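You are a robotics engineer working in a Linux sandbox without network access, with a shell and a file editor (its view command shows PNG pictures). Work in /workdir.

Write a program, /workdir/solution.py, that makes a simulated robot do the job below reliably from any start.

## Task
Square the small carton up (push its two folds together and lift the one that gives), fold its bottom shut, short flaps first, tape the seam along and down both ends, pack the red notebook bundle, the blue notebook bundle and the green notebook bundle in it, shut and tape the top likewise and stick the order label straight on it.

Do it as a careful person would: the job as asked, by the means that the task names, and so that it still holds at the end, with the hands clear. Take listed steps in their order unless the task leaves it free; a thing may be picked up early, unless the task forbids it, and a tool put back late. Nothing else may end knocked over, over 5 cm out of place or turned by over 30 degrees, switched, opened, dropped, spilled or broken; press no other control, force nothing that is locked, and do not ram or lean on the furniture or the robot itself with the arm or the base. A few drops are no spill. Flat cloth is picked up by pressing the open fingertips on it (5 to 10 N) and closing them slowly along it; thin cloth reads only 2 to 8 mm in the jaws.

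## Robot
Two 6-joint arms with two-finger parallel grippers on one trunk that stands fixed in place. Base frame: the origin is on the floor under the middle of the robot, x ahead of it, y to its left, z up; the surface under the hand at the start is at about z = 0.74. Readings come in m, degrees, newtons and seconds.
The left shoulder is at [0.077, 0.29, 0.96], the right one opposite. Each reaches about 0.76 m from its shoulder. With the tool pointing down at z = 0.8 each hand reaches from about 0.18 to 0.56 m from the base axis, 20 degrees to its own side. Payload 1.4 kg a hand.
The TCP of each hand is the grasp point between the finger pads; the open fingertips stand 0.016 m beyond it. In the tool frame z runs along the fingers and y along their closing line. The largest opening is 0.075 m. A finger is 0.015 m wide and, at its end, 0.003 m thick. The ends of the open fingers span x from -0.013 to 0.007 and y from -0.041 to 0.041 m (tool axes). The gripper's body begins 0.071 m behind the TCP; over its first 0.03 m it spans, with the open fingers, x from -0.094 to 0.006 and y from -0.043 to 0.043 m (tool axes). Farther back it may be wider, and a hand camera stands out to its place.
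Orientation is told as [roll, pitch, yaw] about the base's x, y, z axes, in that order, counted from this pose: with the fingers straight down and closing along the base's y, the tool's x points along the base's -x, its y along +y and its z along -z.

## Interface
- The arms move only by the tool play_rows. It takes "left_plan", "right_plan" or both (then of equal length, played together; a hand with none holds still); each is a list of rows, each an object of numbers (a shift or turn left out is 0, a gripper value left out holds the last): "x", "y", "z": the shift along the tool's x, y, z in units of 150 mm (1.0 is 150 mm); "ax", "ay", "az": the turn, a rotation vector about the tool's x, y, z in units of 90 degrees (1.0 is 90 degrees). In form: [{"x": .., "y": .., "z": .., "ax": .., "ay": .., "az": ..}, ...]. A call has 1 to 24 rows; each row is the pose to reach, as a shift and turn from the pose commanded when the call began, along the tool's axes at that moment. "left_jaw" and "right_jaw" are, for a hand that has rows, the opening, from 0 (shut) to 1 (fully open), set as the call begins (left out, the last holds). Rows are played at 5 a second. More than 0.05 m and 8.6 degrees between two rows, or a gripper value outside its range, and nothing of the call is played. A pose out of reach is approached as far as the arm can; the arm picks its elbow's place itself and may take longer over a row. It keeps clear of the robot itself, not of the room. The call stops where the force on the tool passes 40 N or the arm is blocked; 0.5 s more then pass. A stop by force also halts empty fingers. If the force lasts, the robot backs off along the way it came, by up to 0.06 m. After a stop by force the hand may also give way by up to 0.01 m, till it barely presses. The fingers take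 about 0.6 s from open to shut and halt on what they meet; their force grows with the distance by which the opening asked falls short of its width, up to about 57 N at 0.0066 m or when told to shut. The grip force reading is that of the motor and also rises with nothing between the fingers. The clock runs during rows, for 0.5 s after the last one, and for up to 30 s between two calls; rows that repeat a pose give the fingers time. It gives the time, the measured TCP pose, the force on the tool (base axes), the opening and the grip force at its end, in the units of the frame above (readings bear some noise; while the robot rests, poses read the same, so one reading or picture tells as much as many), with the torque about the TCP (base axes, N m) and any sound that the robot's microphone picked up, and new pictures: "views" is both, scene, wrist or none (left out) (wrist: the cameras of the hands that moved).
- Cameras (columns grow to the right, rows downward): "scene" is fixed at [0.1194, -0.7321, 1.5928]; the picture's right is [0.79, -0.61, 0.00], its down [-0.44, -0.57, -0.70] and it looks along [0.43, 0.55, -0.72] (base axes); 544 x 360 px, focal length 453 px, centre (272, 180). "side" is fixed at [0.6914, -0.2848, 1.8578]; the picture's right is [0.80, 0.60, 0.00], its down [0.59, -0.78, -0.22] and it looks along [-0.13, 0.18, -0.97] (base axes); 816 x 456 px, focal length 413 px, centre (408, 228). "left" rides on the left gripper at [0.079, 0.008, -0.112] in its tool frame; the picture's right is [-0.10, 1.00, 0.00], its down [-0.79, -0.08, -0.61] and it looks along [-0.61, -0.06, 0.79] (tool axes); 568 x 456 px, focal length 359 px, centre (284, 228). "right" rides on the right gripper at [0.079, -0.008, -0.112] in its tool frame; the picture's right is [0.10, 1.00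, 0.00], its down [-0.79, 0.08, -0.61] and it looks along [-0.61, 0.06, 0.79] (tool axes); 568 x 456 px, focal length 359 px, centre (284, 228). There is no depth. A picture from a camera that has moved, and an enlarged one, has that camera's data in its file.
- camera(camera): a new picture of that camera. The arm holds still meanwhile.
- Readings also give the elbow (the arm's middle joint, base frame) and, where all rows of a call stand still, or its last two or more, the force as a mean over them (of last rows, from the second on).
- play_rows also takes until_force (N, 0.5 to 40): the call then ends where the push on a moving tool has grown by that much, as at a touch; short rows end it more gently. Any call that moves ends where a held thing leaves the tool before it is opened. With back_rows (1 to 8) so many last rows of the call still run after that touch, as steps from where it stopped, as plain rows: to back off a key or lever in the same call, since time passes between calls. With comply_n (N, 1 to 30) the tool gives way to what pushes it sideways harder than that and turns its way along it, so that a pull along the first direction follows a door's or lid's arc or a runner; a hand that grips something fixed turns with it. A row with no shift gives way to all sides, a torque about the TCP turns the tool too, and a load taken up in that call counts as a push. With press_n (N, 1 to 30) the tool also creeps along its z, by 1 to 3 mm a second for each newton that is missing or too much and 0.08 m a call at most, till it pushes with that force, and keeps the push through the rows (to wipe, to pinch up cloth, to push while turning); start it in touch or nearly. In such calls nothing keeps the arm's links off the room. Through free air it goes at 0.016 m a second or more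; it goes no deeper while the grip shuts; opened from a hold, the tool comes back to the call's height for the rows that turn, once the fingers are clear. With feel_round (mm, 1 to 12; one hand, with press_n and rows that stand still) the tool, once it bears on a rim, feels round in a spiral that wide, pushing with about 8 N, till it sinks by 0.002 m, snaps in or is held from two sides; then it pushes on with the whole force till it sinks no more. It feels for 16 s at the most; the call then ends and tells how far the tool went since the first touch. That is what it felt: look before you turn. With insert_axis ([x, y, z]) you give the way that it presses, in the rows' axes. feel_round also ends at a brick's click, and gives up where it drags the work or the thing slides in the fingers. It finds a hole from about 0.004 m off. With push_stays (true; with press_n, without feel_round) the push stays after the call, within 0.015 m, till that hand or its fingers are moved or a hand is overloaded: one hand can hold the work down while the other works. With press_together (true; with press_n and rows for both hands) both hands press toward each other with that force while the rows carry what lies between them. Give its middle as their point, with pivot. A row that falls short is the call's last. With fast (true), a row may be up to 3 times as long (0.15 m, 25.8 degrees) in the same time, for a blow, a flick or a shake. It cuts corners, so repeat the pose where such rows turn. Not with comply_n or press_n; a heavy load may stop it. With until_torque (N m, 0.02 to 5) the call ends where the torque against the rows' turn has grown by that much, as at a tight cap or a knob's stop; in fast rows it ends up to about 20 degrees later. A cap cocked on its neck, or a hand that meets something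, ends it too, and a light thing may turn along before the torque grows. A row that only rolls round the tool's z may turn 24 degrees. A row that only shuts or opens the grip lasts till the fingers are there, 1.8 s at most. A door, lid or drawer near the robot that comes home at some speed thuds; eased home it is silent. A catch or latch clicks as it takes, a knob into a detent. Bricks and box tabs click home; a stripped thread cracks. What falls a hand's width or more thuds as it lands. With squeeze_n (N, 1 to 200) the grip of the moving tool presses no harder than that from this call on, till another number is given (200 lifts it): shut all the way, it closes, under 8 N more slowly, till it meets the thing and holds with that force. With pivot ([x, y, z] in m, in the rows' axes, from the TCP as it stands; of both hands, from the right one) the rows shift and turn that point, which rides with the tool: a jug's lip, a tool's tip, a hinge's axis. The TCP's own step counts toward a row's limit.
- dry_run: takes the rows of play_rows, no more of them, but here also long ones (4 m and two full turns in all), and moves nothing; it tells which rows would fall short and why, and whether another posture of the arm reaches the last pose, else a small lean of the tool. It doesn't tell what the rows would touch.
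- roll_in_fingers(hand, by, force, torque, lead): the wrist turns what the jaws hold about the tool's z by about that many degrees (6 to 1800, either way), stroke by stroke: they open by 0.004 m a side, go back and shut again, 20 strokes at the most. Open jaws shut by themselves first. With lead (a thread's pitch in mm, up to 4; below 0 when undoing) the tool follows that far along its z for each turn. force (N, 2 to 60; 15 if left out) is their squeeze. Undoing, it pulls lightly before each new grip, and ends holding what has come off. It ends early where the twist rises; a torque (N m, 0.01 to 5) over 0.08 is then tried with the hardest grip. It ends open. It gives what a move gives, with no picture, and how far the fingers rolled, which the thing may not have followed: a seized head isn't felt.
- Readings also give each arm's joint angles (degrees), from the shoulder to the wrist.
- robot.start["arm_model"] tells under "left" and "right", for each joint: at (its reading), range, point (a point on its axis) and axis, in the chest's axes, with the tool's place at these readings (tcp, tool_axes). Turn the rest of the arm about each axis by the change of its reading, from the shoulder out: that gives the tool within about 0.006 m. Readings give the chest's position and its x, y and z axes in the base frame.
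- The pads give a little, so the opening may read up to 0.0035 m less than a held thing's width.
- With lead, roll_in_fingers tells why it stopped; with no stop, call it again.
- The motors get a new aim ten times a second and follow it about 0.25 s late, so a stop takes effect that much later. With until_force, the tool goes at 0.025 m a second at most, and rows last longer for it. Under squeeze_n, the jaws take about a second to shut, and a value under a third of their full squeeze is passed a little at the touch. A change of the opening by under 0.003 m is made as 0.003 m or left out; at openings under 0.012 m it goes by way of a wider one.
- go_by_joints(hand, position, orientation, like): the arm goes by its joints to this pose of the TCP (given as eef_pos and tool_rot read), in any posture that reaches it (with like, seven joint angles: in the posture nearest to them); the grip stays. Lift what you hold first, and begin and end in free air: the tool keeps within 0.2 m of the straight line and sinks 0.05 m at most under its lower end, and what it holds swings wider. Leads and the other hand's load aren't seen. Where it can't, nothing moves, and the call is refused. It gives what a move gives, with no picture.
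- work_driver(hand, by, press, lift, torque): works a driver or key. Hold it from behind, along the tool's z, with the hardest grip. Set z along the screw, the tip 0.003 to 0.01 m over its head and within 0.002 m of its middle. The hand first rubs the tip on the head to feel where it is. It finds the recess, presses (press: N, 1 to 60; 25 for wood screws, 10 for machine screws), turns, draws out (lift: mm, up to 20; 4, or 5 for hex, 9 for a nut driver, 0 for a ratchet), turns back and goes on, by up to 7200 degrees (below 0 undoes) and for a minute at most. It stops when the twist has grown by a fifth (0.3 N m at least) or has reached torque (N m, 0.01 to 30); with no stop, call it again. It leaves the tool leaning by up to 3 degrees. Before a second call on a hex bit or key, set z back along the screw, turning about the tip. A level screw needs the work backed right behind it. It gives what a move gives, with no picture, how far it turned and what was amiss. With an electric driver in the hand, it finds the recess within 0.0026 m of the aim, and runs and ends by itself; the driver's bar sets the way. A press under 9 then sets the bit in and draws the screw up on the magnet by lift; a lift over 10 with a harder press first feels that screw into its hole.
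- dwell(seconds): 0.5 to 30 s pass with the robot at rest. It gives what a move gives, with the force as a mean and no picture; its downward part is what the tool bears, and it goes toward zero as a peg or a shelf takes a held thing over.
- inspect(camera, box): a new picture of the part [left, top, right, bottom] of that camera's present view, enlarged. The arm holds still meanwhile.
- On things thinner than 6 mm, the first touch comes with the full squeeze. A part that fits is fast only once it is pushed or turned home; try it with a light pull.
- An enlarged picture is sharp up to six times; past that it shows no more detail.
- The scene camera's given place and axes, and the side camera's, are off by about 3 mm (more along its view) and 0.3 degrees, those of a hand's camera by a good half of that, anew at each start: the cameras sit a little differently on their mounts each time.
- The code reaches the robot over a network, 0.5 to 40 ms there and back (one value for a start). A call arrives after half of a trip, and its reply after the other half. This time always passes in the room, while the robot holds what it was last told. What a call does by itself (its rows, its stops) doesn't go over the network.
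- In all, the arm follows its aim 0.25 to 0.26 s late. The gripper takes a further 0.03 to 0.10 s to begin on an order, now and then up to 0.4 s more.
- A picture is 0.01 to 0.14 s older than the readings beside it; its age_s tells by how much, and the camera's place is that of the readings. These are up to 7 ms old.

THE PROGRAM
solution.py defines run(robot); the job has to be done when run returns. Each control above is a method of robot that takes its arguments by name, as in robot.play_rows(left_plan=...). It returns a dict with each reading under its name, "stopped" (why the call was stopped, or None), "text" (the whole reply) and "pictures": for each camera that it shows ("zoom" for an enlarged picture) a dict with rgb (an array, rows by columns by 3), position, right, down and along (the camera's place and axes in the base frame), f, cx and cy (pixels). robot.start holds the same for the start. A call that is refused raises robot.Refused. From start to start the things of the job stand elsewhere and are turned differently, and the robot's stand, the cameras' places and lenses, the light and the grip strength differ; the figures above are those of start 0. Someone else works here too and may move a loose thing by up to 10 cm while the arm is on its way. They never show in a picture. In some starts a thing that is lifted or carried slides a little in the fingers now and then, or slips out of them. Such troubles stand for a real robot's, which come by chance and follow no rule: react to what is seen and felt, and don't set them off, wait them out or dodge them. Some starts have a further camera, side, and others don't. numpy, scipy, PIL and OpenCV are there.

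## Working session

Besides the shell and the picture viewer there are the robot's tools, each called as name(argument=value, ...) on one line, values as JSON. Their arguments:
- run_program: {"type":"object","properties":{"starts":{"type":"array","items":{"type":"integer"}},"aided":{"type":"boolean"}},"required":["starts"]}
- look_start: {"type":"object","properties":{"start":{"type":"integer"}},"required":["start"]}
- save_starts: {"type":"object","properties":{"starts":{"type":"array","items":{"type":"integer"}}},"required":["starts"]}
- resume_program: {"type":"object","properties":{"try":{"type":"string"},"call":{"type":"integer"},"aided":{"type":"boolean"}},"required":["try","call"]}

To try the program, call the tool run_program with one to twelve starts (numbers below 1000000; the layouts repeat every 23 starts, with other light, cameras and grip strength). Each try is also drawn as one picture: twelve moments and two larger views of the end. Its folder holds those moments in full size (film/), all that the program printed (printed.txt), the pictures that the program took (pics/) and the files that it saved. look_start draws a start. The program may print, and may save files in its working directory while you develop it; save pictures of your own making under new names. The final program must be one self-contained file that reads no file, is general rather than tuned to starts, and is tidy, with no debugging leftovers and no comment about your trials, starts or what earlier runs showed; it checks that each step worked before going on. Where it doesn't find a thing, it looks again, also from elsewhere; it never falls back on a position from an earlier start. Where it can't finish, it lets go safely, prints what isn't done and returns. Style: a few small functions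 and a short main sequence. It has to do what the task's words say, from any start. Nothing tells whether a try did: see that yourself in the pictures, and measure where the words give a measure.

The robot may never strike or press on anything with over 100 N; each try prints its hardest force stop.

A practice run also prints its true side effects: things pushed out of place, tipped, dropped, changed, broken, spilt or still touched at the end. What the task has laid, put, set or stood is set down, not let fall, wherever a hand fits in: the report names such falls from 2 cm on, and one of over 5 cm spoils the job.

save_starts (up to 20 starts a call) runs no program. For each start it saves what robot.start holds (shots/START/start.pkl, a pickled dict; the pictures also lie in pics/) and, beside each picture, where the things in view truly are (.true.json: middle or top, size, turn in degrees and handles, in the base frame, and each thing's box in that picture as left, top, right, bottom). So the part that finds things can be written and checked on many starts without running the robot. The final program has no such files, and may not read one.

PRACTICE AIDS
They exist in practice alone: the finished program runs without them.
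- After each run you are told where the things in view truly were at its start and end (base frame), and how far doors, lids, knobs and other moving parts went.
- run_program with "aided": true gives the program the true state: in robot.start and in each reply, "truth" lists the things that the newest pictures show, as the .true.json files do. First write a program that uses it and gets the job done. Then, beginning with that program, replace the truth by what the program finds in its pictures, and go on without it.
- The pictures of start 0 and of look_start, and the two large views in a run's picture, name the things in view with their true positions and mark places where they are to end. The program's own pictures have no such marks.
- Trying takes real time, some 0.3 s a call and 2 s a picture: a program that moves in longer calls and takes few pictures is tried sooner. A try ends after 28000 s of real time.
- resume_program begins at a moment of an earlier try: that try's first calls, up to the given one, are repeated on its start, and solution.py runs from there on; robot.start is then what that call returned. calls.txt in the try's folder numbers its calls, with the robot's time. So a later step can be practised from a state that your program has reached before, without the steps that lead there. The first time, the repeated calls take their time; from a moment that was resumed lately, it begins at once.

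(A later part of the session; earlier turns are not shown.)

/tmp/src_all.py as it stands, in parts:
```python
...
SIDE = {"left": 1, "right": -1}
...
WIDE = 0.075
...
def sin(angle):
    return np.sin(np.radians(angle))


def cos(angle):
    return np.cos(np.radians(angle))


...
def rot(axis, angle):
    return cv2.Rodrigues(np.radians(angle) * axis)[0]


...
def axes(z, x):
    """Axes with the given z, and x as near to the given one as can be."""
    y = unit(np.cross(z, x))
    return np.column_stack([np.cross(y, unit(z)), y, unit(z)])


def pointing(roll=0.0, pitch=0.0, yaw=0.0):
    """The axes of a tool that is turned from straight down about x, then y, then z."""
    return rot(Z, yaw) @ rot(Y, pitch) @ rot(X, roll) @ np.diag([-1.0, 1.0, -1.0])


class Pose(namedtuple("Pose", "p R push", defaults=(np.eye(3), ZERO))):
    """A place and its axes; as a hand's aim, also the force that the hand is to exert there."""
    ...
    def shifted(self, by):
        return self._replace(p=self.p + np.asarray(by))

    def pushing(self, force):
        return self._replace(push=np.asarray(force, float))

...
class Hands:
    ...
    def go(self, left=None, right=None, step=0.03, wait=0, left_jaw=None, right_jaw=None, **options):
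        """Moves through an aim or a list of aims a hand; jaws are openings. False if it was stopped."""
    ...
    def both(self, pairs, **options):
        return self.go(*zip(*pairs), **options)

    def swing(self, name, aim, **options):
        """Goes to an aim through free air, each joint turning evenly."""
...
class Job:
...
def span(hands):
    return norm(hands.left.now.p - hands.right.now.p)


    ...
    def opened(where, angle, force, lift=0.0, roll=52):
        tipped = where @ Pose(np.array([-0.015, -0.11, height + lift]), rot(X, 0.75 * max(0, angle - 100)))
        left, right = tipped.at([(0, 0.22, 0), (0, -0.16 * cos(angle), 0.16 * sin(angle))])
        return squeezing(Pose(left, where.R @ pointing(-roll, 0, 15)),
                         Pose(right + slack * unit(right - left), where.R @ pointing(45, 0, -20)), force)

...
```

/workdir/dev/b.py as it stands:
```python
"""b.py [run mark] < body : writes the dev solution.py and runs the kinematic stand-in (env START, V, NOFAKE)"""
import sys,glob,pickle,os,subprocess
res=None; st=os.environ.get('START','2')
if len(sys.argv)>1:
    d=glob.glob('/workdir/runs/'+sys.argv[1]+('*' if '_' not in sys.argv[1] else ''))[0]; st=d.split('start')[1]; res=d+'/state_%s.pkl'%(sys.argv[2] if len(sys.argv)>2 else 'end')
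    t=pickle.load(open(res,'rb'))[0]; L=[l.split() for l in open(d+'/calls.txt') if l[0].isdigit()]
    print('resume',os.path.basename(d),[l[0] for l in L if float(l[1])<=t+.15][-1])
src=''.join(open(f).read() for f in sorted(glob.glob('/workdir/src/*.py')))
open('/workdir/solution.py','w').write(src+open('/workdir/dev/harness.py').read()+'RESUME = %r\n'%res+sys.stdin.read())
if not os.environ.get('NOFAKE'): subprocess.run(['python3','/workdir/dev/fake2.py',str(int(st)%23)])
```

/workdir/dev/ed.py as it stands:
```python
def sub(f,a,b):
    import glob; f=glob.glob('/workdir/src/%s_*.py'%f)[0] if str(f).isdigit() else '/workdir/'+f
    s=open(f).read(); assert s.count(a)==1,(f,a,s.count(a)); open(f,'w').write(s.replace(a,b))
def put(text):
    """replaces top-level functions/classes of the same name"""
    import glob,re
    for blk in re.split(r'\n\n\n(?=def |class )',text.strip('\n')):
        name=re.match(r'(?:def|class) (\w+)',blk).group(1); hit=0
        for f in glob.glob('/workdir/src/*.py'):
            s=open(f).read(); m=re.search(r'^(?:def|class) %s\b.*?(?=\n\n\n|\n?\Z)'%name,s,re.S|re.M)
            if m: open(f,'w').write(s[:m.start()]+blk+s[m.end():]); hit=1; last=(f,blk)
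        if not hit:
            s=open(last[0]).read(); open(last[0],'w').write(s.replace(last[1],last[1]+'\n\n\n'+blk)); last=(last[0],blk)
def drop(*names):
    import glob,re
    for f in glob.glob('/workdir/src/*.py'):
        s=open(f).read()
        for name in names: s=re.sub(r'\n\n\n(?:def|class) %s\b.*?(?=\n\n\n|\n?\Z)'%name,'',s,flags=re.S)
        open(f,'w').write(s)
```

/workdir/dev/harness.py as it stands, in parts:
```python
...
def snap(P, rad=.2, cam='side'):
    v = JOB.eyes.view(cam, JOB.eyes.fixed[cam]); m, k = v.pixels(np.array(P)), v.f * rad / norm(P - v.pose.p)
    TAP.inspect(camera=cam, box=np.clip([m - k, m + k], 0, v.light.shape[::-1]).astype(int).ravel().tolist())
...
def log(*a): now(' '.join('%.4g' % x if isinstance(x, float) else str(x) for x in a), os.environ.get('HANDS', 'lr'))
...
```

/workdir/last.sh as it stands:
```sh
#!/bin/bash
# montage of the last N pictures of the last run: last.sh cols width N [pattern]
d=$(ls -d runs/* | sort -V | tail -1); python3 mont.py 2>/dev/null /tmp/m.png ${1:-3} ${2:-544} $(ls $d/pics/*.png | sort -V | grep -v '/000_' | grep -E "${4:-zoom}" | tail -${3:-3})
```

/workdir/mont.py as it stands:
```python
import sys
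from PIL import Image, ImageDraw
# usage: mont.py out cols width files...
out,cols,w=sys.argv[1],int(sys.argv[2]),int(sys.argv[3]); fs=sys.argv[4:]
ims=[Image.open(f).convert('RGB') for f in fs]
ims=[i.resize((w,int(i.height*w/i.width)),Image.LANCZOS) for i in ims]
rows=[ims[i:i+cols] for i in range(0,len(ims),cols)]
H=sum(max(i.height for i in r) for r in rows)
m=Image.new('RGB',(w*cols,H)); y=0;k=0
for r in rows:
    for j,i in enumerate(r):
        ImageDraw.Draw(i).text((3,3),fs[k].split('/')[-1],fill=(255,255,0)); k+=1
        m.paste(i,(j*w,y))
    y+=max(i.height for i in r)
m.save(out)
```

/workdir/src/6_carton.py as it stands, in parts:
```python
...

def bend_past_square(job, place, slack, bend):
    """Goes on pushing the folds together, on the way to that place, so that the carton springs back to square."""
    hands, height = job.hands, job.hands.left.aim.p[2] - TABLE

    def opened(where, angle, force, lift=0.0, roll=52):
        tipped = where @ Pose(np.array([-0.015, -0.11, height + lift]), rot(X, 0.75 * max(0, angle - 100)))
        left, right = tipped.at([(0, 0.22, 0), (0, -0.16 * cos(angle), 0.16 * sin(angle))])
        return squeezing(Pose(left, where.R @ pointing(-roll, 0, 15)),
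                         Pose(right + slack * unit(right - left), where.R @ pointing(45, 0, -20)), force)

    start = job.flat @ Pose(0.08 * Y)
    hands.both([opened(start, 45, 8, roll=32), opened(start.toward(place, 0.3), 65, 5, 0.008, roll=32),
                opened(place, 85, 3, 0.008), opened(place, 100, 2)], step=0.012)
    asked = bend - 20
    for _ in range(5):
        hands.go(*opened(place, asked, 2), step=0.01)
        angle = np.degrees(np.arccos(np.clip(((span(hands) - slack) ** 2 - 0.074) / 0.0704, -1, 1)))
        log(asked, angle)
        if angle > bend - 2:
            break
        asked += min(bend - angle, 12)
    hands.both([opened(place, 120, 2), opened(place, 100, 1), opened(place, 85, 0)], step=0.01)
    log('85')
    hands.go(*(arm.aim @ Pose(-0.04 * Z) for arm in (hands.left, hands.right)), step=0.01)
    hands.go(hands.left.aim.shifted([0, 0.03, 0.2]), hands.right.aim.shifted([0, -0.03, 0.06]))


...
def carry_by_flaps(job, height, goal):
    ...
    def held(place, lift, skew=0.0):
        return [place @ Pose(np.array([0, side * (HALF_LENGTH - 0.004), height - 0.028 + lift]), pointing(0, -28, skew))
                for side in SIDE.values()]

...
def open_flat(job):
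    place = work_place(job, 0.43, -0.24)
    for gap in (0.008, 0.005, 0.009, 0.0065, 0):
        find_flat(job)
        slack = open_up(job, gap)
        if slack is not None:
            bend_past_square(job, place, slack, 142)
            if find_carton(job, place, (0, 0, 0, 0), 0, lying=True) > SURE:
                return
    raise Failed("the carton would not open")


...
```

```bash
cd /workdir && for r in 044 045 046 047 048; do echo "### $r"; awk '/^def run\(robot\)/{buf=""} {buf=buf"\n"$0} END{print buf}' runs/${r}*/solution.py | tail -n +3 | grep -v "def rep\|G = mul(b.pose\|print(tag, 'read'\|if cam: b.zoom" | cut -c1-330; cut -c1-210 runs/${r}*/printed.txt | tail -12; done
```

```text
### 044
    b = Bot(robot); h = 'right'; g = gun_grasp(-1, 20, a=-0.19, deep=0.003)
    c = np.array([.385, -.111, .934]); u = rot(Z, 3) @ Y; off = np.array([.022, 0, 0]); L0 = b.cmd['left']; Q = rot(Z, 3)
    def W(s, z, lean, H=0, D=0): return gun_cmd(b, gun_pose(c + off + s * u + z * Z, u, lean), g, H * u - D * Z)
    c = c + .028 * u
    R = frame(-Z * cs(75) - u * sn(75), u)
    b.move(left=[at(c + .2 * u + .03 * Z, R), (np.array([.5, .33, 1.0]), rpy(0, -30, 0))])
    b.move(right=[W(s, .015, l, 0, 5) for s, l in ((.06, 5), (.07, 20), (.085, 35), (.1, 50))], step=.01, turn=5); rep('end', 0)
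    b.move(right=[W(.112, .014, 55, 0, 4), W(.122, .008, 60, -1, 2), W(.126, -.005, 60, -1.5, 1)], step=.005, turn=4); rep('edge', 'side')
    b.move(right=[W(.126, z, 60, -1.5, 1) for z in (-.02, -.04, -.06)], step=.01, turn=4); rep('wall', 'side')
    for l in (50, 40, 30, 20):
        b.move(right=W(.126 + max(0, .032 * sn(72 - l) - .0125), -.07, l, -1, 1), step=.01, turn=4); rep('cut%d' % l, 0)
    b.move(right=W(.19, -.03, 10), step=.01, turn=4); rep('away', 'side')
    b.move(right=[W(.17, .06, 10), W(0, .08, 10)], step=.02, turn=4); rep('away')
    b.move(left=(np.array([.4, .16, .93]), rpy(0, 0, -90) @ rot(Y, 0)), views='wrist')
  NOTE heard rip
edge read [0.002 0.07  0.012] true [0.006 0.074 0.007] n [-1.    0.   -0.09] lean 63 [ 1.   5.  -0.6] [0.305, -0.089, 0.876] []
  NOTE heard rip
wall read [-0.007  0.049  0.008] true [-0.003  0.051  0.006] n [-0.99  0.04 -0.1 ] lean 71 [-0.4  1.7  4.4] [0.305, -0.089, 0.876] []
cut50 read [-0.009  0.045  0.004] true [-0.005  0.048  0.006] n [-0.99  0.04 -0.1 ] lean 68 [2.1 6.5 5.6] [0.305, -0.089, 0.876] []
cut40 read [-0.006  0.044  0.005] true [0.002 0.047 0.007] n [-0.99  0.07 -0.11] lean 58 [1.9 9.3 6.6] [0.305, -0.089, 0.876] []
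  NOTE heard rip
cut30 read [-0.002  0.042  0.006] true [0.004 0.044 0.01 ] n [-0.99  0.1  -0.12] lean 46 [-0.9  8.4 11.2] [0.306, -0.089, 0.876] []
cut20 read [0.007 0.039 0.007] true [0.006 0.04  0.012] n [-0.99  0.12 -0.1 ] lean 36 [-1.2  4.6 15.3] [0.306, -0.089, 0.876] []
  NOTE heard rip, snap
away read [ 0.003  0.187 -0.033] true [ 0.006  0.196 -0.033] n [-1.    0.02  0.  ] lean 10 [-2.1 -5.6 -8.5] [0.306, -0.089, 0.876] []
away read [-0.001  0.002  0.081] true [0.    0.011 0.085] n [-1.    0.    0.02] lean 9 [ 1.5  3.  -3.2] [0.306, -0.089, 0.876] []
### 045
    b = Bot(robot); h = 'right'; g = gun_grasp(-1, 20, a=-0.19, deep=0.003)
    c = np.array([.385, -.111, .934]); u = rot(Z, 3) @ Y; off = np.array([.022, 0, 0]); L0 = b.cmd['left']; Q = rot(Z, 3)
    def W(s, z, lean, H=0, D=0): return gun_cmd(b, gun_pose(c + off + s * u + z * Z, u, lean), g, H * u - D * Z)
    c = c + .028 * u
    R = frame(-Z * cs(75) - u * sn(75), u)
    b.move(left=[at(c + .2 * u + .03 * Z, R), (np.array([.5, .33, 1.0]), rpy(0, -30, 0))])
    b.move(right=[W(s, .015, l, 0, D) for s, l, D in ((.06, 0, 5), (.08, 5, 5), (.1, 10, 3), (.12, 10, 0), (.18, 10, 0))], step=.01, turn=5); rep('end', 'side')
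    for s, z, l in ((.18, 0, 10), (.178, -.015, 5), (.175, -.025, 0), (.17, -.035, -5), (.17, -.04, -15), (.17, -.04, -25)):
        b.move(right=W(s, z, l), step=.01, turn=4); hd = b.last.get('heard', ''); rep('cut%d' % l, 0)
        if 'snap' in hd: break
    rep('cut', 'side')
    b.move(right=W(.2, .0, 0), step=.01, turn=4); rep('away', 'side')
    b.move(right=[W(.17, .08, 10), W(0, .08, 10)], step=.02, turn=4)
    b.move(left=(np.array([.39, .14, .93]), rpy(0, 0, -90) @ rot(Y, -30)), views='wrist')
  NOTE heard rip, rip, snap
end read [0.001 0.18  0.019] true [0.014 0.188 0.019] n [-1.    0.06 -0.04] lean 8 [ -1.9 -11.  -11.3] [0.305, -0.089, 0.876] []
cut10 read [ 0.     0.179 -0.001] true [ 0.01   0.186 -0.002] n [-1.    0.01 -0.02] lean 10 [ 0.9  1.2 -2.6] [0.305, -0.089, 0.876] []
cut5 read [ 0.     0.177 -0.016] true [ 0.008  0.186 -0.016] n [-1.    0.   -0.02] lean 5 [2.1 6.9 0.4] [0.305, -0.089, 0.876] []
cut0 read [-0.001  0.175 -0.027] true [ 0.009  0.184 -0.026] n [-1.    0.03 -0.02] lean -0 [3.7 9.1 0.4] [0.305, -0.089, 0.876] []
cut-5 read [-0.     0.172 -0.034] true [ 0.008  0.179 -0.033] n [-1.    0.01 -0.02] lean -5 [ 2.6  8.3 -0.5] [0.305, -0.089, 0.876] []
cut-15 read [ 0.008  0.185 -0.018] true [ 0.017  0.192 -0.016] n [-1.    0.   -0.05] lean -18 [2.8 7.3 2. ] [0.305, -0.089, 0.876] []
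cut-25 read [ 0.015  0.189 -0.   ] true [0.026 0.196 0.005] n [-1.    0.04 -0.07] lean -30 [1.6 5.6 2. ] [0.305, -0.089, 0.876] []
cut read [ 0.015  0.189 -0.   ] true [0.026 0.196 0.005] n [-1.    0.04 -0.07] lean -30 [1.6 5.6 2. ] [0.305, -0.089, 0.876] []
away read [0.001 0.202 0.004] true [0.013 0.21  0.005] n [-1.    0.03 -0.03] lean -2 [ -2.3 -10.1 -11.3] [0.305, -0.089, 0.876] []
### 046
    b = Bot(robot); h = 'right'; g = gun_grasp(-1, 20, a=-0.19, deep=0.003)
    c = np.array([.385, -.111, .934]); u = rot(Z, 3) @ Y; off = np.array([.022, 0, 0]); L0 = b.cmd['left']; Q = rot(Z, 3)
    def W(s, z, lean, H=0, D=0): return gun_cmd(b, gun_pose(c + off + s * u + z * Z, u, lean), g, H * u - D * Z)
    c = c + .028 * u; off = np.array([.014, 0, 0])
    R = frame(-Z * cs(75) - u * sn(75), u)
    def W(s, z, lean, H=0, D=0): return gun_cmd(b, gun_pose(c + off + s * u + z * Z, rot(Z, np.clip((lean - 25) * .3, 0, 10)) @ u, lean), g, H * u - D * Z)
    b.move(left=[at(c + .2 * u + .03 * Z, R), (np.array([.5, .36, 1.0]), rpy(0, -30, 0))])
    b.move(right=[W(s, .015, l, 0, D) for s, l, D in ((.06, 0, 5), (.075, 15, 5), (.08, 20, 5))], step=.01, turn=5); rep('end', 0)
    for s, z, l in ((.09, .025, 30), (.11, .025, 45), (.135, .02, 58), (.14, -.01, 58), (.135, -.035, 58), (.135, -.055, 58), (.118, -.055, 58), (.108, -.055, 58), (.125, -.06, 50), (.13, -.06, 38), (.135, -.06, 25)):
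        b.move(right=W(s, z, l), step=.01, turn=4); hd = b.last.get('heard', ''); rep((s, z, l), 'side' if (s, z) in ((.135, .02), (.135, -.055), (.108, -.055)) else 0)
        if 'snap' in hd: break
    b.move(right=W(.2, -.03, 20), step=.01, turn=4); rep('away', 0)
    b.move(right=[W(.17, .08, 10), W(0, .08, 10)], step=.02, turn=4)
    b.move(left=(np.array([.39, .14, .90]), rpy(0, 0, -90) @ rot(Y, -30)), views='wrist')
(0.135, -0.035, 58) read [0.003 0.103 0.032] true [0.003 0.109 0.03 ] n [-1.   -0.05 -0.05] lean 42 [-1.7 -7.3 -6.2] [0.305, -0.089, 0.876] []
  NOTE right hand out of reach, approached as far as the arm can row 1 (row 1: the arm would meet the other arm; short by 0.01 m and 0.0 degrees)
  NOTE the right forearm leant on something, up to 6 N 
(0.135, -0.055, 58) read [0.003 0.103 0.032] true [0.003 0.109 0.03 ] n [-1.   -0.05 -0.05] lean 42 [-1.2 -7.2 -5.8] [0.305, -0.089, 0.876] []
  NOTE the right forearm leant on something, up to 7 N 
(0.118, -0.055, 58) read [0.002 0.093 0.014] true [0.001 0.098 0.012] n [-1.   -0.07 -0.04] lean 44 [ 0.9 -0.2 -4.6] [0.305, -0.089, 0.876] []
(0.108, -0.055, 58) read [-0.001  0.086  0.014] true [-0.001  0.09   0.012] n [-1.   -0.05 -0.05] lean 43 [ 2.5 13.   1. ] [0.305, -0.089, 0.876] []
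(0.125, -0.06, 50) read [0.    0.099 0.021] true [-0.     0.107  0.02 ] n [-1.   -0.03 -0.05] lean 35 [ -1.5 -11.7 -11.9] [0.305, -0.089, 0.876] []
(0.13, -0.06, 38) read [0.003 0.102 0.017] true [0.003 0.113 0.016] n [-1.    0.02 -0.02] lean 24 [-0.4  1.7 -4.2] [0.305, -0.089, 0.876] []
(0.135, -0.06, 25) read [0.003 0.105 0.017] true [0.006 0.115 0.017] n [-0.99  0.11 -0.  ] lean 11 [3.3 8.9 2. ] [0.305, -0.089, 0.876] []
  NOTE heard snap
away read [0.011 0.155 0.068] true [0.014 0.166 0.069] n [-1.   0.1 -0. ] lean 5 [-1.8 -7.5 -8.9] [0.305, -0.089, 0.876] []
### 047
    b = Bot(robot); c0 = np.array([.385, -.111, .934]); u0 = rot(Z, 3) @ Y; w0 = rot(Z, 3) @ X
    piv = c0 + .075 * u0; pl = tip(b, 'left'); print(pl)
    def st(a, F, gap=0):
        Q = rot(Z, a); u, w = Q @ u0, Q @ w0
        RL = frame(-Z * cs(56) - u * sn(56), u); RR = frame(-Z * cs(30) + w * sn(30), -u)
        return b.loaded('left', at(pl, RL), -9 * Z), b.loaded('right', at(piv - .165 * u - (.083 + gap) * w - .04 * Z, RR), F * w)
    b.move(right=[up(st(0, 0, .03)[1], (0, -.08, .08)), st(0, 0, .02)[1]])
    for a in (20, 40, 55):
        both(b, [st(k, 2) for k in (a - 15, a - 10, a - 5, a)], step=.01); now(b, a)
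    b.state(); b.zoom('side', c0, .2)
    b.move(right=up(st(52, 0, .06)[1], .03)); look(b, P=c0)
    print([(t['name'], t['centre']) for t in b.truth if 'wall' in t['name']])
[ 0.3817 -0.0395  0.9337]
20 kbf=90 kw=92 fbf=90 ftf=-1 lbf=89 ltf=0 lw=87 rbf=89 rtf=0 rw=87 ([0.342, -0.137, 0.876], -74.0, 90) FL [ 2. -0. 10.] FR [-4. -2. -0.]
40 kbf=90 kw=92 fbf=88 ftf=-1 lbf=89 ltf=0 lw=87 rbf=89 rtf=0 rw=87 ([0.387, -0.143, 0.876], -56.0, 90) FL [2. 1. 9.] FR [-8. -1. -1.]
55 kbf=90 kw=92 fbf=88 ftf=-1 lbf=89 ltf=0 lw=87 rbf=89 rtf=0 rw=87 ([0.407, -0.135, 0.876], -45.0, 90) FL [0. 4. 8.] FR [-6. -1.  0.]
 l p [ 0.381 -0.031  0.946] err [ 40. -29.  67.] 16.2d F [0. 4. 8.] q [ 51.   8. 121.  -6. 107.  10.] w 0.0452
 r p [ 0.46  -0.2    0.902] err [-10.  -4.  -5.] 2.3d F [-6. -1.  0.] q [  11.   11.  116.   31.   68. -115.] w 0.0
 t=202 kbf=90 kw=92 fbf=88 ftf=0 lbf=89 ltf=0 lw=87 rbf=89 rtf=0 rw=87 ([0.405, -0.136, 0.876], -45.0, 90)
[('small carton left wall', [0.387, -0.001, 0.876]), ('small carton back wall', [0.526, -0.025, 0.876]), ('small carton right wall', [0.545, -0.16, 0.876])]
### 048
    b = Bot(robot); c0 = np.array([.385, -.111, .934]); u0 = rot(Z, 3) @ Y; w0 = rot(Z, 3) @ X
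    piv = c0 + .075 * u0; pl = np.array([.3817, -.0395, .9337])
    def st(a, F, gap=0):
        Q = rot(Z, a); u, w = Q @ u0, Q @ w0
        Q = rot(Z, a - 13); RL = frame(-Z * cs(56) - Q @ u0 * sn(56), Q @ u0); RR = frame(-Z * cs(30) + Q @ w0 * sn(30), -Q @ u0)
        return b.loaded('left', at(pl, RL), -9 * Z), b.loaded('right', at(piv - .165 * u - (.083 + gap) * w - .04 * Z, RR), F * w)
    b.move(right=st(50, 0, .02)[1])
    both(b, [st(k, 2) for k in (55, 60, 65, 69)], step=.01); now(b); b.state()
    b.move(right=[up(st(55, 0, .06)[1], .03), up(st(55, 0, .1)[1], .1)])
    h = 'right'; g = gun_grasp(-1, 20, a=-0.19, deep=0.003); G = gun_at(.29, -.68, 25); T = mul(G, g)
    b.joints(h, ik_any(b.kin[h], *up(mul(G, gun_grasp(1, 20, -.2)), .2))[0], right_jaw=1); gunlook(b, 'gun', None, cam=h)
    if real(b) and thing(b.truth, 'red tape gun'): G = gun_true(b.truth); T = mul(G, g)
    b.joints(h, ik_any(b.kin[h], *up(T, .15))[0]); reach(b, h, T); b.jaw(h, 0, hold=3); b.state('shut', [h])
    b.move(right=gun_cmd(b, up(G, .2), g))
    u = rot(Z, 57) @ Y; c = np.array([.475, -.06, .934])
    b.move(right=[gun_cmd(b, gun_pose(c - .19 * u + z * Z, u, 0), g) for z in (.0, -.05)]); b.state('ready', [h]); look(b, P=c, cam='side', rad=.25)
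    print([(t['name'], t['centre']) for t in b.truth if 'wall' in t['name']], gaps(b, g))
 kbf=90 kw=92 fbf=88 ftf=0 lbf=89 ltf=0 lw=87 rbf=89 rtf=0 rw=87 ([0.427, -0.122, 0.876], -32.0, 90) FL [-0.  5.  9.] FR [-5. -2. -0.]
 l p [ 0.382 -0.028  0.946] err [ 40. -27.  67.] 16.1d F [-0.  5.  9.] q [ 51.   8. 121.  -5. 109.  11.] w 0.0452
 r p [ 0.496 -0.176  0.903] err [ -7. -12.  -3.] 2.8d F [-5. -2. -0.] q [  13.   19.  106.   33.   70. -116.] w 0.0
gun {'centre': [0.366, -0.627, 0.769], 'size': [0.307, 0.125, 0.058], 'yaw': 24.0, 'tilt': 0, 'foot_top_z': [0.74, 0.798], 'handles': [[0.288, -0.68, 0.769]]} ['red tape gun']
shut r p [ 0.326 -0.664  0.766] err [ 1. -3.  6.] 1.1d F [-0. -1.  2.] q [-66.  53.  85.  43.  70.  90.] w 0.0217
  STOPPED stopped in row 21 (right hand): the force on the tool passed its limit at 42 N (the readings are from after the stop); the commanded pose is now the measured one
ready r p [ 0.398 -0.284  0.776] err [0. 0. 0.] 0.0d F [8. 1. 3.] q [ -9.  75.  52.  91.  62. -13.] w 0.0217
 t=232 kbf=52 kw=92 fbf=68 ftf=0 lbf=89 ltf=0 lw=87 rbf=88 rw=87 ([0.428, -0.124, 0.876], -32.0, 90)
[('small carton left wall', [0.38, 0.003, 0.876]), ('small carton back wall', [0.52, 0.011, 0.876]), ('small carton right wall', [0.569, -0.116, 0.876])] gap 225 body 32
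```

```bash
cd /workdir && sed -n 177,183p dev/base.py; sed -n 214p dev/base.py; for r in 042 043; do echo "### $r"; awk '/^def run\(robot\)/{buf=""} {buf=buf"\n"$0} END{print buf}' runs/${r}*/solution.py | tail -n +6 | grep -v "def rep\|G = mul(b.pose\|print(tag, 'read'\|if cam: b.zoom" | cut -c1-230; cut -c1-150 runs/${r}*/printed.txt | tail -12; done; ls runs/048*/pics | tail -5; ls /workdir/*.png /workdir/*.md 2>/dev/null | head -20
```

```text
def gun_grasp(s, tau, a=-0.205, deep=0.005):
    """tool pose in the gun frame (a,b,n)"""
    z = np.array([np.sin(np.radians(tau)), 0, -np.cos(np.radians(tau))]); return np.array([a, 0.0435, 0]) + deep * z, frame_y(z, s * Y)
def gun_pose(P, d, lean):
    """roller at P, travelling along d, handle leaning ahead by lean"""
    c, s = np.cos(np.radians(lean)), np.sin(np.radians(lean)); a = -Z * c - d * s; b = -d * c + Z * s
    return np.asarray(P, float), np.column_stack([a, b, np.cross(a, b)])
GUN = np.array([(0, 0, n, .014) for n in (-.016, .016)] + [(-.03, .018, 0, .028), (-.103, .063, 0, .056)] + [(a, .0435, 0, .018) for a in (-.17, -.2, -.23, -.255, -.278)])
### 042
    b.move(right=W(-.14, -.05, 0)); rep('ready', 0)
    b.move(right=[W(-.12, -.05, 0), W(-.116, -.05, 0, 6)], step=.006, turn=3); rep('press', 0)
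    b.move(right=[W(-.116, z, 0, 6, -2) for z in (-.04, -.03, -.02, -.01)]); rep('up')
    b.move(right=[W(-.12, 0, 0, 2, -1), W(-.12, .04, 0), W(-.09, .04, 25)], step=.01, turn=4); rep('above')
    b.move(right=[W(-.09, .015, 25), W(-.09, .015, 25, 0, 8)], step=.01, turn=4); rep('top', 0)
    b.move(right=[W(s, .015, 25, 2.5, 8) for s in (-.08, -.07, -.06, -.05, -.04, -.03)], step=.01, turn=4); rep('roll')
ready read [-0.013 -0.139 -0.058] true [-0.003 -0.137 -0.055] n [-1.    0.04  0.03] lean -1 [-4.8 -2.  -8. ] [0.303, -0.115, 0.876] []
  NOTE heard rip
press read [-0.012 -0.087 -0.051] true [ 0.001 -0.092 -0.05 ] n [-1.    0.    0.02] lean -3 [-1.8 -5.1 -4.8] [0.303, -0.091, 0.876] []
  NOTE heard rip
up read [ 0.008 -0.067  0.017] true [ 0.015 -0.067  0.018] n [-0.99 -0.08 -0.07] lean -7 [-1.3 -3.6 -6.8] [0.304, -0.089, 0.876] []
above read [-0.004 -0.09   0.037] true [ 0.005 -0.087  0.04 ] n [-1.    0.04 -0.02] lean 24 [-2.5 -3.9 -7.5] [0.304, -0.089, 0.876] []
top read [-0.029 -0.092 -0.019] true [-0.019 -0.089 -0.016] n [-1.    0.02  0.09] lean 26 [-1.  -2.2 -3.9] [0.304, -0.089, 0.876] []
roll read [-0.039 -0.058 -0.024] true [-0.028 -0.06  -0.019] n [-0.99  0.02  0.12] lean 32 [ -3.7 -11.8  -8.8] [0.303, -0.059, 0.876] []
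### 043
    c = c + .026 * u
    def Lh(H): return b.loaded('left', up(L0, .026 * u), -H * u)
    b.move(right=[W(-.095, .03, 10), W(-.095, .015, 10), W(-.095, .015, 10, 0, 8)], left=[Lh(0)] * 3, step=.01, turn=4); rep('top', 0)
    b.move(right=[W(s, .015, 5, 4, 8) for s in (-.08, -.07, -.06, -.05, -.04, -.03)], left=[Lh(2)] * 6, step=.01, turn=4); rep('roll')
    b.move(right=[W(s, .015, -5, 4, 8) for s in (-.02, -.01, 0, .01, .02)], left=[Lh(2)] * 5, step=.01, turn=4); rep('roll2')
    R = frame(-Z * cs(75) - u * sn(75), u); p = tip(b, 'left')
    b.move(left=[at(p + .01 * Z, frame(-Z * cs(56) - u * sn(56), u)), at(c + .15 * u + .02 * Z, R)]); now(b, 'left off'); rep('off')
    b.move(left=[at(c + .14 * u - .03 * Z, R), at(c + .113 * u - .03 * Z, R)], step=.01, left_jaw=1); now(b); b.zoom('side', c, .2)
  NOTE heard rip
top read [-0.006 -0.099  0.01 ] true [ 0.005 -0.093  0.014] n [-1.    0.05  0.  ] lean 10 [1.6 2.5 8.3] [0.305, -0.089, 0.876] []
  NOTE heard rip, rip
roll read [-0.011  0.017  0.012] true [0.002 0.02  0.016] n [-1.   -0.03  0.  ] lean -2 [ 1.3 -1.6  2.8] [0.305, -0.089, 0.876] []
  NOTE heard rip
roll2 read [-0.017  0.057  0.012] true [-0.002  0.061  0.017] n [-1.   -0.03  0.01] lean -10 [-1.3 -4.3  3. ] [0.305, -0.089, 0.876] []
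left off kbf=90 kw=90 fbf=90 ftf=1 lbf=90 lw=89 rbf=90 rw=89 ([0.305, -0.089, 0.876], -86.0, 90) FL [ 6. -1. -0.] FR [-1. -4.  1.]
off read [-0.017  0.057  0.012] true [-0.002  0.061  0.017] n [-1.   -0.03  0.01] lean -10 [-1.  -3.7  0.9] [0.305, -0.089, 0.876] []
 kbf=90 kw=90 fbf=90 ftf=1 lbf=90 lw=89 rbf=90 rtf=0 rw=89 ([0.305, -0.089, 0.876], -86.0, 90) FL [-1.  2.  2.] FR [-2. -4.  0.]
166_right.png
177_side.json
177_side.png
178_zoom.json
178_zoom.png
```

View /workdir/runs/048_start2/film.png

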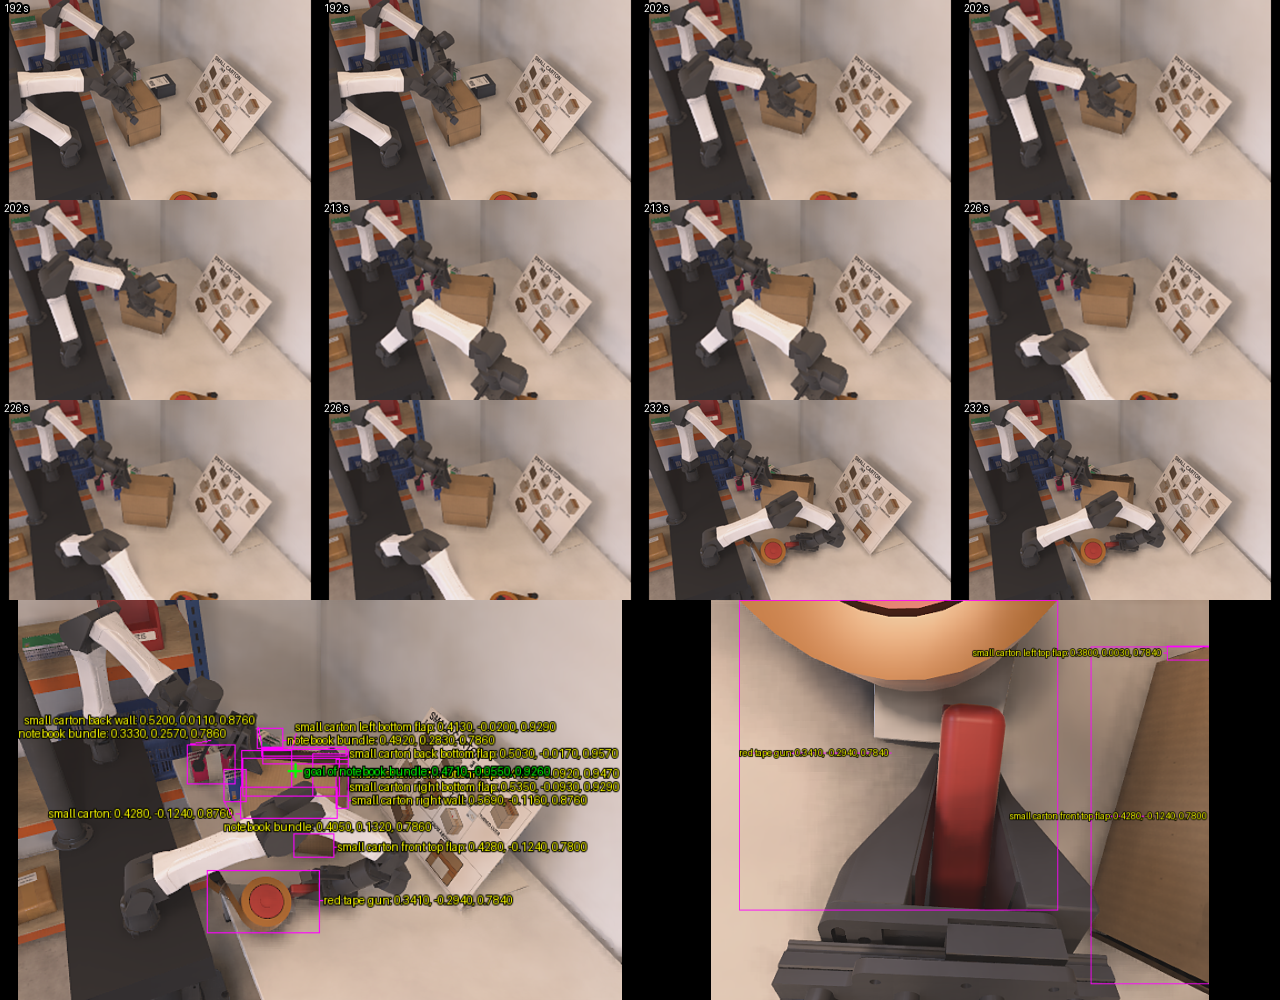

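```bash
cd /workdir && cat > src/7_shut.py <<'EOF'


# ---------------------------------------------------------------- shutting the flaps

SHORT_HINGE, LONG_HINGE = 0.107, 0.08


def from_end(side, tilt, twist=0):
    """The axes of a hand that reaches in over an end of the carton, with its jaws closing across the seam."""
    return rot(Y, twist) @ axes(-cos(tilt) * Z - side * sin(tilt) * Y, side * Y)


def on_flap(hinge, outward, angle, R, force, reach=0.06):
    """The aim that pushes on the outside of a flap, which is folded in by that angle."""
    face = sin(angle) * Z + cos(angle) * outward
    return Pose(hinge + reach * (cos(angle) * Z - sin(angle) * outward) + 0.005 * face, R, -force * face)


def fold_short_flaps(job, lid, fold):
    def folded(angle, force):
        return [lid @ on_flap(side * SHORT_HINGE * Y - 0.004 * Z, side * Y, angle, from_end(side, 45), force)
                for side in SIDE.values()]

    for name, aim in zip(SIDE, folded(-40, 0)):
        job.hands.swing(name, aim.shifted(0.05 * Z), **{name + "_jaw": 0})
    job.hands.both([folded(-20, 0), folded(0, 0)] + [folded(angle, 2) for angle in np.linspace(10, fold, 8)], step=0.01)
    log('short')
    job.hands.go(*(aim.shifted(0.1 * Z) for aim in folded(80, 0)))


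def straddling(lid, side, twist, opening, inward, beside=0.012, height=0.0, force=0.0, tilt=55):
    """The aim at which one finger is on a short flap, beside the back flap, and the other finger behind the back flap."""
    finger = np.array([0.078 - beside, side * (SHORT_HINGE - inward), height])
    return lid @ Pose(finger + rot(Y, twist) @ X * opening / 2, from_end(side, tilt, twist), -force * Z)


def trap_short_flaps(job, lid):
    """Holds the short flaps down and tips the back flap over them; the left hand keeps it there."""
    hands = job.hands

    def both_ends(*way, tilts=(55, 55)):
        return [straddling(lid, side, *way, tilt=tilt) for side, tilt in zip(SIDE.values(), tilts)]

    hands.go(*both_ends(-25, WIDE, 0.045, 0.03, 0.085, tilts=(45, 45)), left_jaw=WIDE, right_jaw=WIDE, wait=1)
    hands.both([both_ends(-25, WIDE, 0.04, 0.02, 0.05), both_ends(-25, WIDE, 0.045, 0.02, -0.003, 4),
                both_ends(-35, WIDE, 0.045, 0.014, 0, 4)], step=0.012)
    log('down')
    for twist, opening, inward, tilt in ((-40, 0.05, 0.04, 57), (-50, 0.03, 0.035, 62), (-55, 0.012, 0.025, 72)):
        hands.go(*both_ends(twist, opening, inward, 0.008, 0, 3, tilts=(tilt, 55)), step=0.005, left_jaw=opening, right_jaw=opening)
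    hands.go(straddling(lid, 1, -55, 0.004, 0.025, 0.008, 0.003, 4, 72), straddling(lid, -1, -50, 0.03, 0.035, force=2),
             left_jaw=0, right_jaw=0.03, wait=1)
    log('pinch', hands.left.width)
    hands.go(right=straddling(lid, -1, -45, 0.03, -0.04), step=0.015)


def fold_long_flaps(job, lid):
    """Folds down the front flap and then the back flap; the left hand ends with one finger on each."""
    hands, pinch = job.hands, job.hands.left.aim

    def front(x, z, ahead=0.0, down=0.0, y=0.02):
        return pinch.pushing(-ahead * lid.R[:, 0]), lid @ Pose(np.array([x, y, z]), from_end(-1, 25, -35), ahead * X - down * Z)

    def back(angle, force, opening=WIDE, reach=0.07):
        return lid @ on_flap(LONG_HINGE * X + 0.075 * Y, X, angle, from_end(1, 56), force, reach).shifted(-opening / 2 * X)

    hands.go(right=[front(-0.11, 0.065, y=-0.15)[1], front(-0.11, 0.065)[1]], right_jaw=0)
    hands.both([front(-0.07, 0.067, 2), front(-0.035, 0.065, 3, 2), front(-0.005, 0.048, 2.5, 3),
                front(-0.008, 0.025, 1, 4), front(-0.02, 0, 0, 10)], step=0.01)
    log('front')
    hands.go(left=straddling(lid, 1, -50, 0.03, 0.025, force=2, tilt=72), left_jaw=0.03, wait=1)
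    hands.go(left=straddling(lid, 1, -45, 0.03, -0.04, tilt=72), step=0.015)
    log('out')
    hands.go(left=[back(0, 0, reach=0.06).shifted(lid.R @ by) for by in ((0, 0.07, 0.03), (0, 0, 0.005))], left_jaw=WIDE)
    hands.go(left=[back(angle, 4) for angle in (20, 35, 50, 65)], step=0.01)
    hands.go(left=[back(78, 4, 0.045, 0.06), back(90, 12, 0.045, 0.06)], step=0.01, left_jaw=0.045)
    hands.go(right=[front(-0.03, 0.04)[1], front(-0.06, 0.06, y=-0.12)[1]])
    log('shut')
EOF
python3 - <<'EOF'
import sys; sys.path.insert(0,'/workdir/dev')
from ed import *
sub(6,'''    asked = bend - 20
    for _ in range(5):
        hands.go(*opened(place, asked, 2), step=0.01)
        angle = np.degrees(np.arccos(np.clip(((span(hands) - slack) ** 2 - 0.074) / 0.0704, -1, 1)))
        log(asked, angle)
        if angle > bend - 2:
            break
        asked += min(bend - angle, 12)
''','''    hands.both([opened(place, 120, 2), opened(place, 135, 2), opened(place, 135, 5)], step=0.01, wait=15)
    log('135')
''')
sub(6,'place, slack, bend)','place, slack)'); sub(6,'slack, 142','slack')
sub(6,'pointing(0, -28, skew)','pointing(0, -38, skew)')
EOF
cat > /tmp/body.py <<'EOF'
def body(job):
    lid=job.carton.shifted(.192*Z)
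    fold_short_flaps(job,lid,115); trap_short_flaps(job,lid); snap(lid.p); fold_long_flaps(job,lid); snap(lid.p)
EOF
python3 dev/b.py 057 < /tmp/body.py; ls shots/5/pics
```

```text
fake 5 t=40
resume 057_start5 180
000_left.json
000_left.png
000_left.true.json
000_right.json
000_right.png
000_right.true.json
000_scene.json
000_scene.png
000_scene.true.json
000_side.json
000_side.png
000_side.true.json
```

resume_program(try="057_start5", call=180, aided=true)

```text
start 5: the program ran to its end; ended at 298 s after 21 calls; force stops 0; side effects: order carton back bottom is still touched; order carton front bottom is still touched; picture: runs/058_start5/film.png
truly, at the start (base frame, m): small carton middle [0.47, -0.159, 0.742], turned -86.0 degrees; notebook bundle middle [0.351, 0.031, 0.786], turned 10.0 degrees; small carton inside top [0.421, -0.162, 0.823], turned -86.0 degrees; notebook bundle middle [0.39, 0.181, 0.786], turned -175.0 degrees; notebook bundle middle [0.502, 0.194, 0.786], turned -68.0 degrees; order label middle [0.552, 0.049, 0.815], turned -72.0 degrees; small carton left bottom flap middle [0.376, -0.135, 0.748], turned to 0.0 degrees (shut 90.0, open 0.0); small carton front bottom flap middle [0.374, -0.166, 0.742], turned to 0.0 degrees (shut 90.0, open 0.0); small carton left wall middle [0.468, -0.129, 0.748], turned to 2.0 degrees (shut 90.0, open 0.0); small carton back bottom flap middle [0.385, -0.325, 0.751], turned to 0.0 degrees (shut 90.0, open 0.0); small carton right bottom flap middle [0.391, -0.355, 0.745], turned to -0.0 degrees (shut 90.0, open 0.0); small carton left top flap middle [0.56, -0.122, 0.748], turned to 0.0 degrees (shut 90.0, open 0.0); small carton back wall middle [0.482, -0.318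, 0.751], turned to 178.0 degrees (shut 90.0, open 0.0); small carton front top flap middle [0.566, -0.152, 0.742], turned to 0.0 degrees (shut 90.0, open 0.0); small carton right wall middle [0.484, -0.348, 0.745], turned to 2.0 degrees (shut 90.0, open 0.0); label feeder middle [0.576, 0.057, 0.777], turned -72.0 degrees
truly, at the end (base frame, m): small carton middle [0.311, -0.115, 0.876], turned -83.0 degrees; notebook bundle middle [0.505, 0.305, 0.786], turned 91.0 degrees; small carton inside top [0.392, -0.105, 0.926], turned -83.0 degrees; notebook bundle middle [0.39, 0.181, 0.786], turned -175.0 degrees; notebook bundle middle [0.502, 0.194, 0.786], turned -68.0 degrees; order label middle [0.552, 0.049, 0.815], turned -72.0 degrees; small carton left bottom flap middle [0.383, -0.037, 0.928], turned to 90.0 degrees (shut 90.0, open 0.0); small carton back bottom flap middle [0.433, -0.104, 0.933], turned to 88.4 degrees (shut 90.0, open 0.0); small carton front bottom flap middle [0.351, -0.11, 0.932], turned to 90.3 degrees (shut 90.0, open 0.0); small carton left wall middle [0.379, 0.004, 0.876], turned to 88.7 degrees (shut 90.0, open 0.0); small carton back wall middle [0.474, -0.099, 0.876], turned to 91.3 degrees (shut 90.0, open 0.0); small carton right bottom flap middle [0.402, -0.178, 0.928], turned to 90.0 degrees (shut 90.0, open 0.0); small carton right wall middle [0.406, -0.218, 0.876], turned to 88.7 degrees (shut 90.0, open 0.0); small carton left top flap middle [0.379, 0.004, 0.784], turned to 0.0 degrees (shut 90.0, open 0.0); small carton back top flap middle [0.474, -0.099, 0.78], turned to -1.3 degrees (shut 90.0, open 0.0); small carton front top flap middle [0.313, -0.115, 0.78], turned to 3.1 degrees (shut 90.0, open 0.0)
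truly, parts that move: small carton left bottom flap turns from 90 (shut) to 0 (open) degrees: 0 at the start, 0 to 116.1 on the way, 90 at the end; small carton front bottom flap turns from 90 (shut) to 0 (open) degrees: 0 at the start, 0 to 90.3 on the way, 90.3 at the end; small carton left wall turns from 90 (shut) to 0 (open) degrees: 2 at the start, 2 to 135 on the way, 88.7 at the end; small carton back bottom flap turns from 90 (shut) to 0 (open) degrees: 0 at the start, 0 to 88.5 on the way, 88.4 at the end; small carton right bottom flap turns from 90 (shut) to 0 (open) degrees: -0 at the start, -0 to 116.5 on the way, 90 at the end; small carton left top flap turns from 90 (shut) to 0 (open) degrees: 0 at the start, 0 to 0 on the way, 0 at the end; small carton back wall turns from 90 (shut) to 0 (open) degrees: 178 at the start, 45 to 178 on the way, 91.3 at the end; small carton front top flap turns from 90 (shut) to 0 (open) degrees: 0 at the start, -0.6 to 3.3 on the way, 3.1 at the end
short lbf=116 lw=88 rbf=116 [ 0.392 -0.116  0.876] (1.0, 90) l [ 0.387 -0.061  0.911] e[-2.  2.  4.] F[ 2. -5.  5.] r [ 0.393 -0.163  0.908] e[3. 1. 1.] F[-0.  2.  4.]
down lbf=114 lw=88 rbf=109 [ 0.392 -0.116  0.876] (1.0, 90) l [ 0.473 -0.047  0.942] e[-11.   4. -11.] F[ 6. -2.  4.] r [ 0.477 -0.175  0.941] e[ -7.   0. -13.] F[ 3. -2.  3.]
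pinch 0.0029 kbf=53 lbf=88 lw=87 rbf=95 [ 0.377 -0.114  0.876] (2.0, 90) l [ 0.45  -0.035  0.942] e[-11.  -4.   6.] F[ 4. -4.  3.] r [ 0.464 -0.18   0.944] e[-1.  5.  0.] F[-2.  0. -0.]
front kbf=53 fbf=90 lbf=90 lw=88 rbf=90 [ 0.394 -0.108  0.876] (6.0, 90) l [ 0.459 -0.027  0.941] e[-2.  4.  4.] F[ 4. -2. -2.] r [ 0.371 -0.084  0.943] e[ 1.  9. 11.] F[-1. -1. 14.]
out kbf=29 fbf=90 lbf=90 lw=88 rbf=90 [ 0.396 -0.107  0.876] (7.0, 90) l [0.461 0.038 0.938] e[-5.  4. -4.] F[ 3. -2. -2.] r [ 0.373 -0.084  0.943] e[ 3.  9. 11.] F[-0. -1. 12.]
shut kbf=88 fbf=90 ftf=3 lbf=90 lw=88 rbf=90 [ 0.393 -0.107  0.876] (7.0, 90) l [ 0.392 -0.045  0.948] e[ 5. -7. 11.] F[-1.  0. 16.] r [ 0.332 -0.232  0.994] e[2. 1. 2.] F[ 2.  3. -1.]
```

```bash
cd /workdir && ./last.sh 2 600 2
```

```text
(no output)
```

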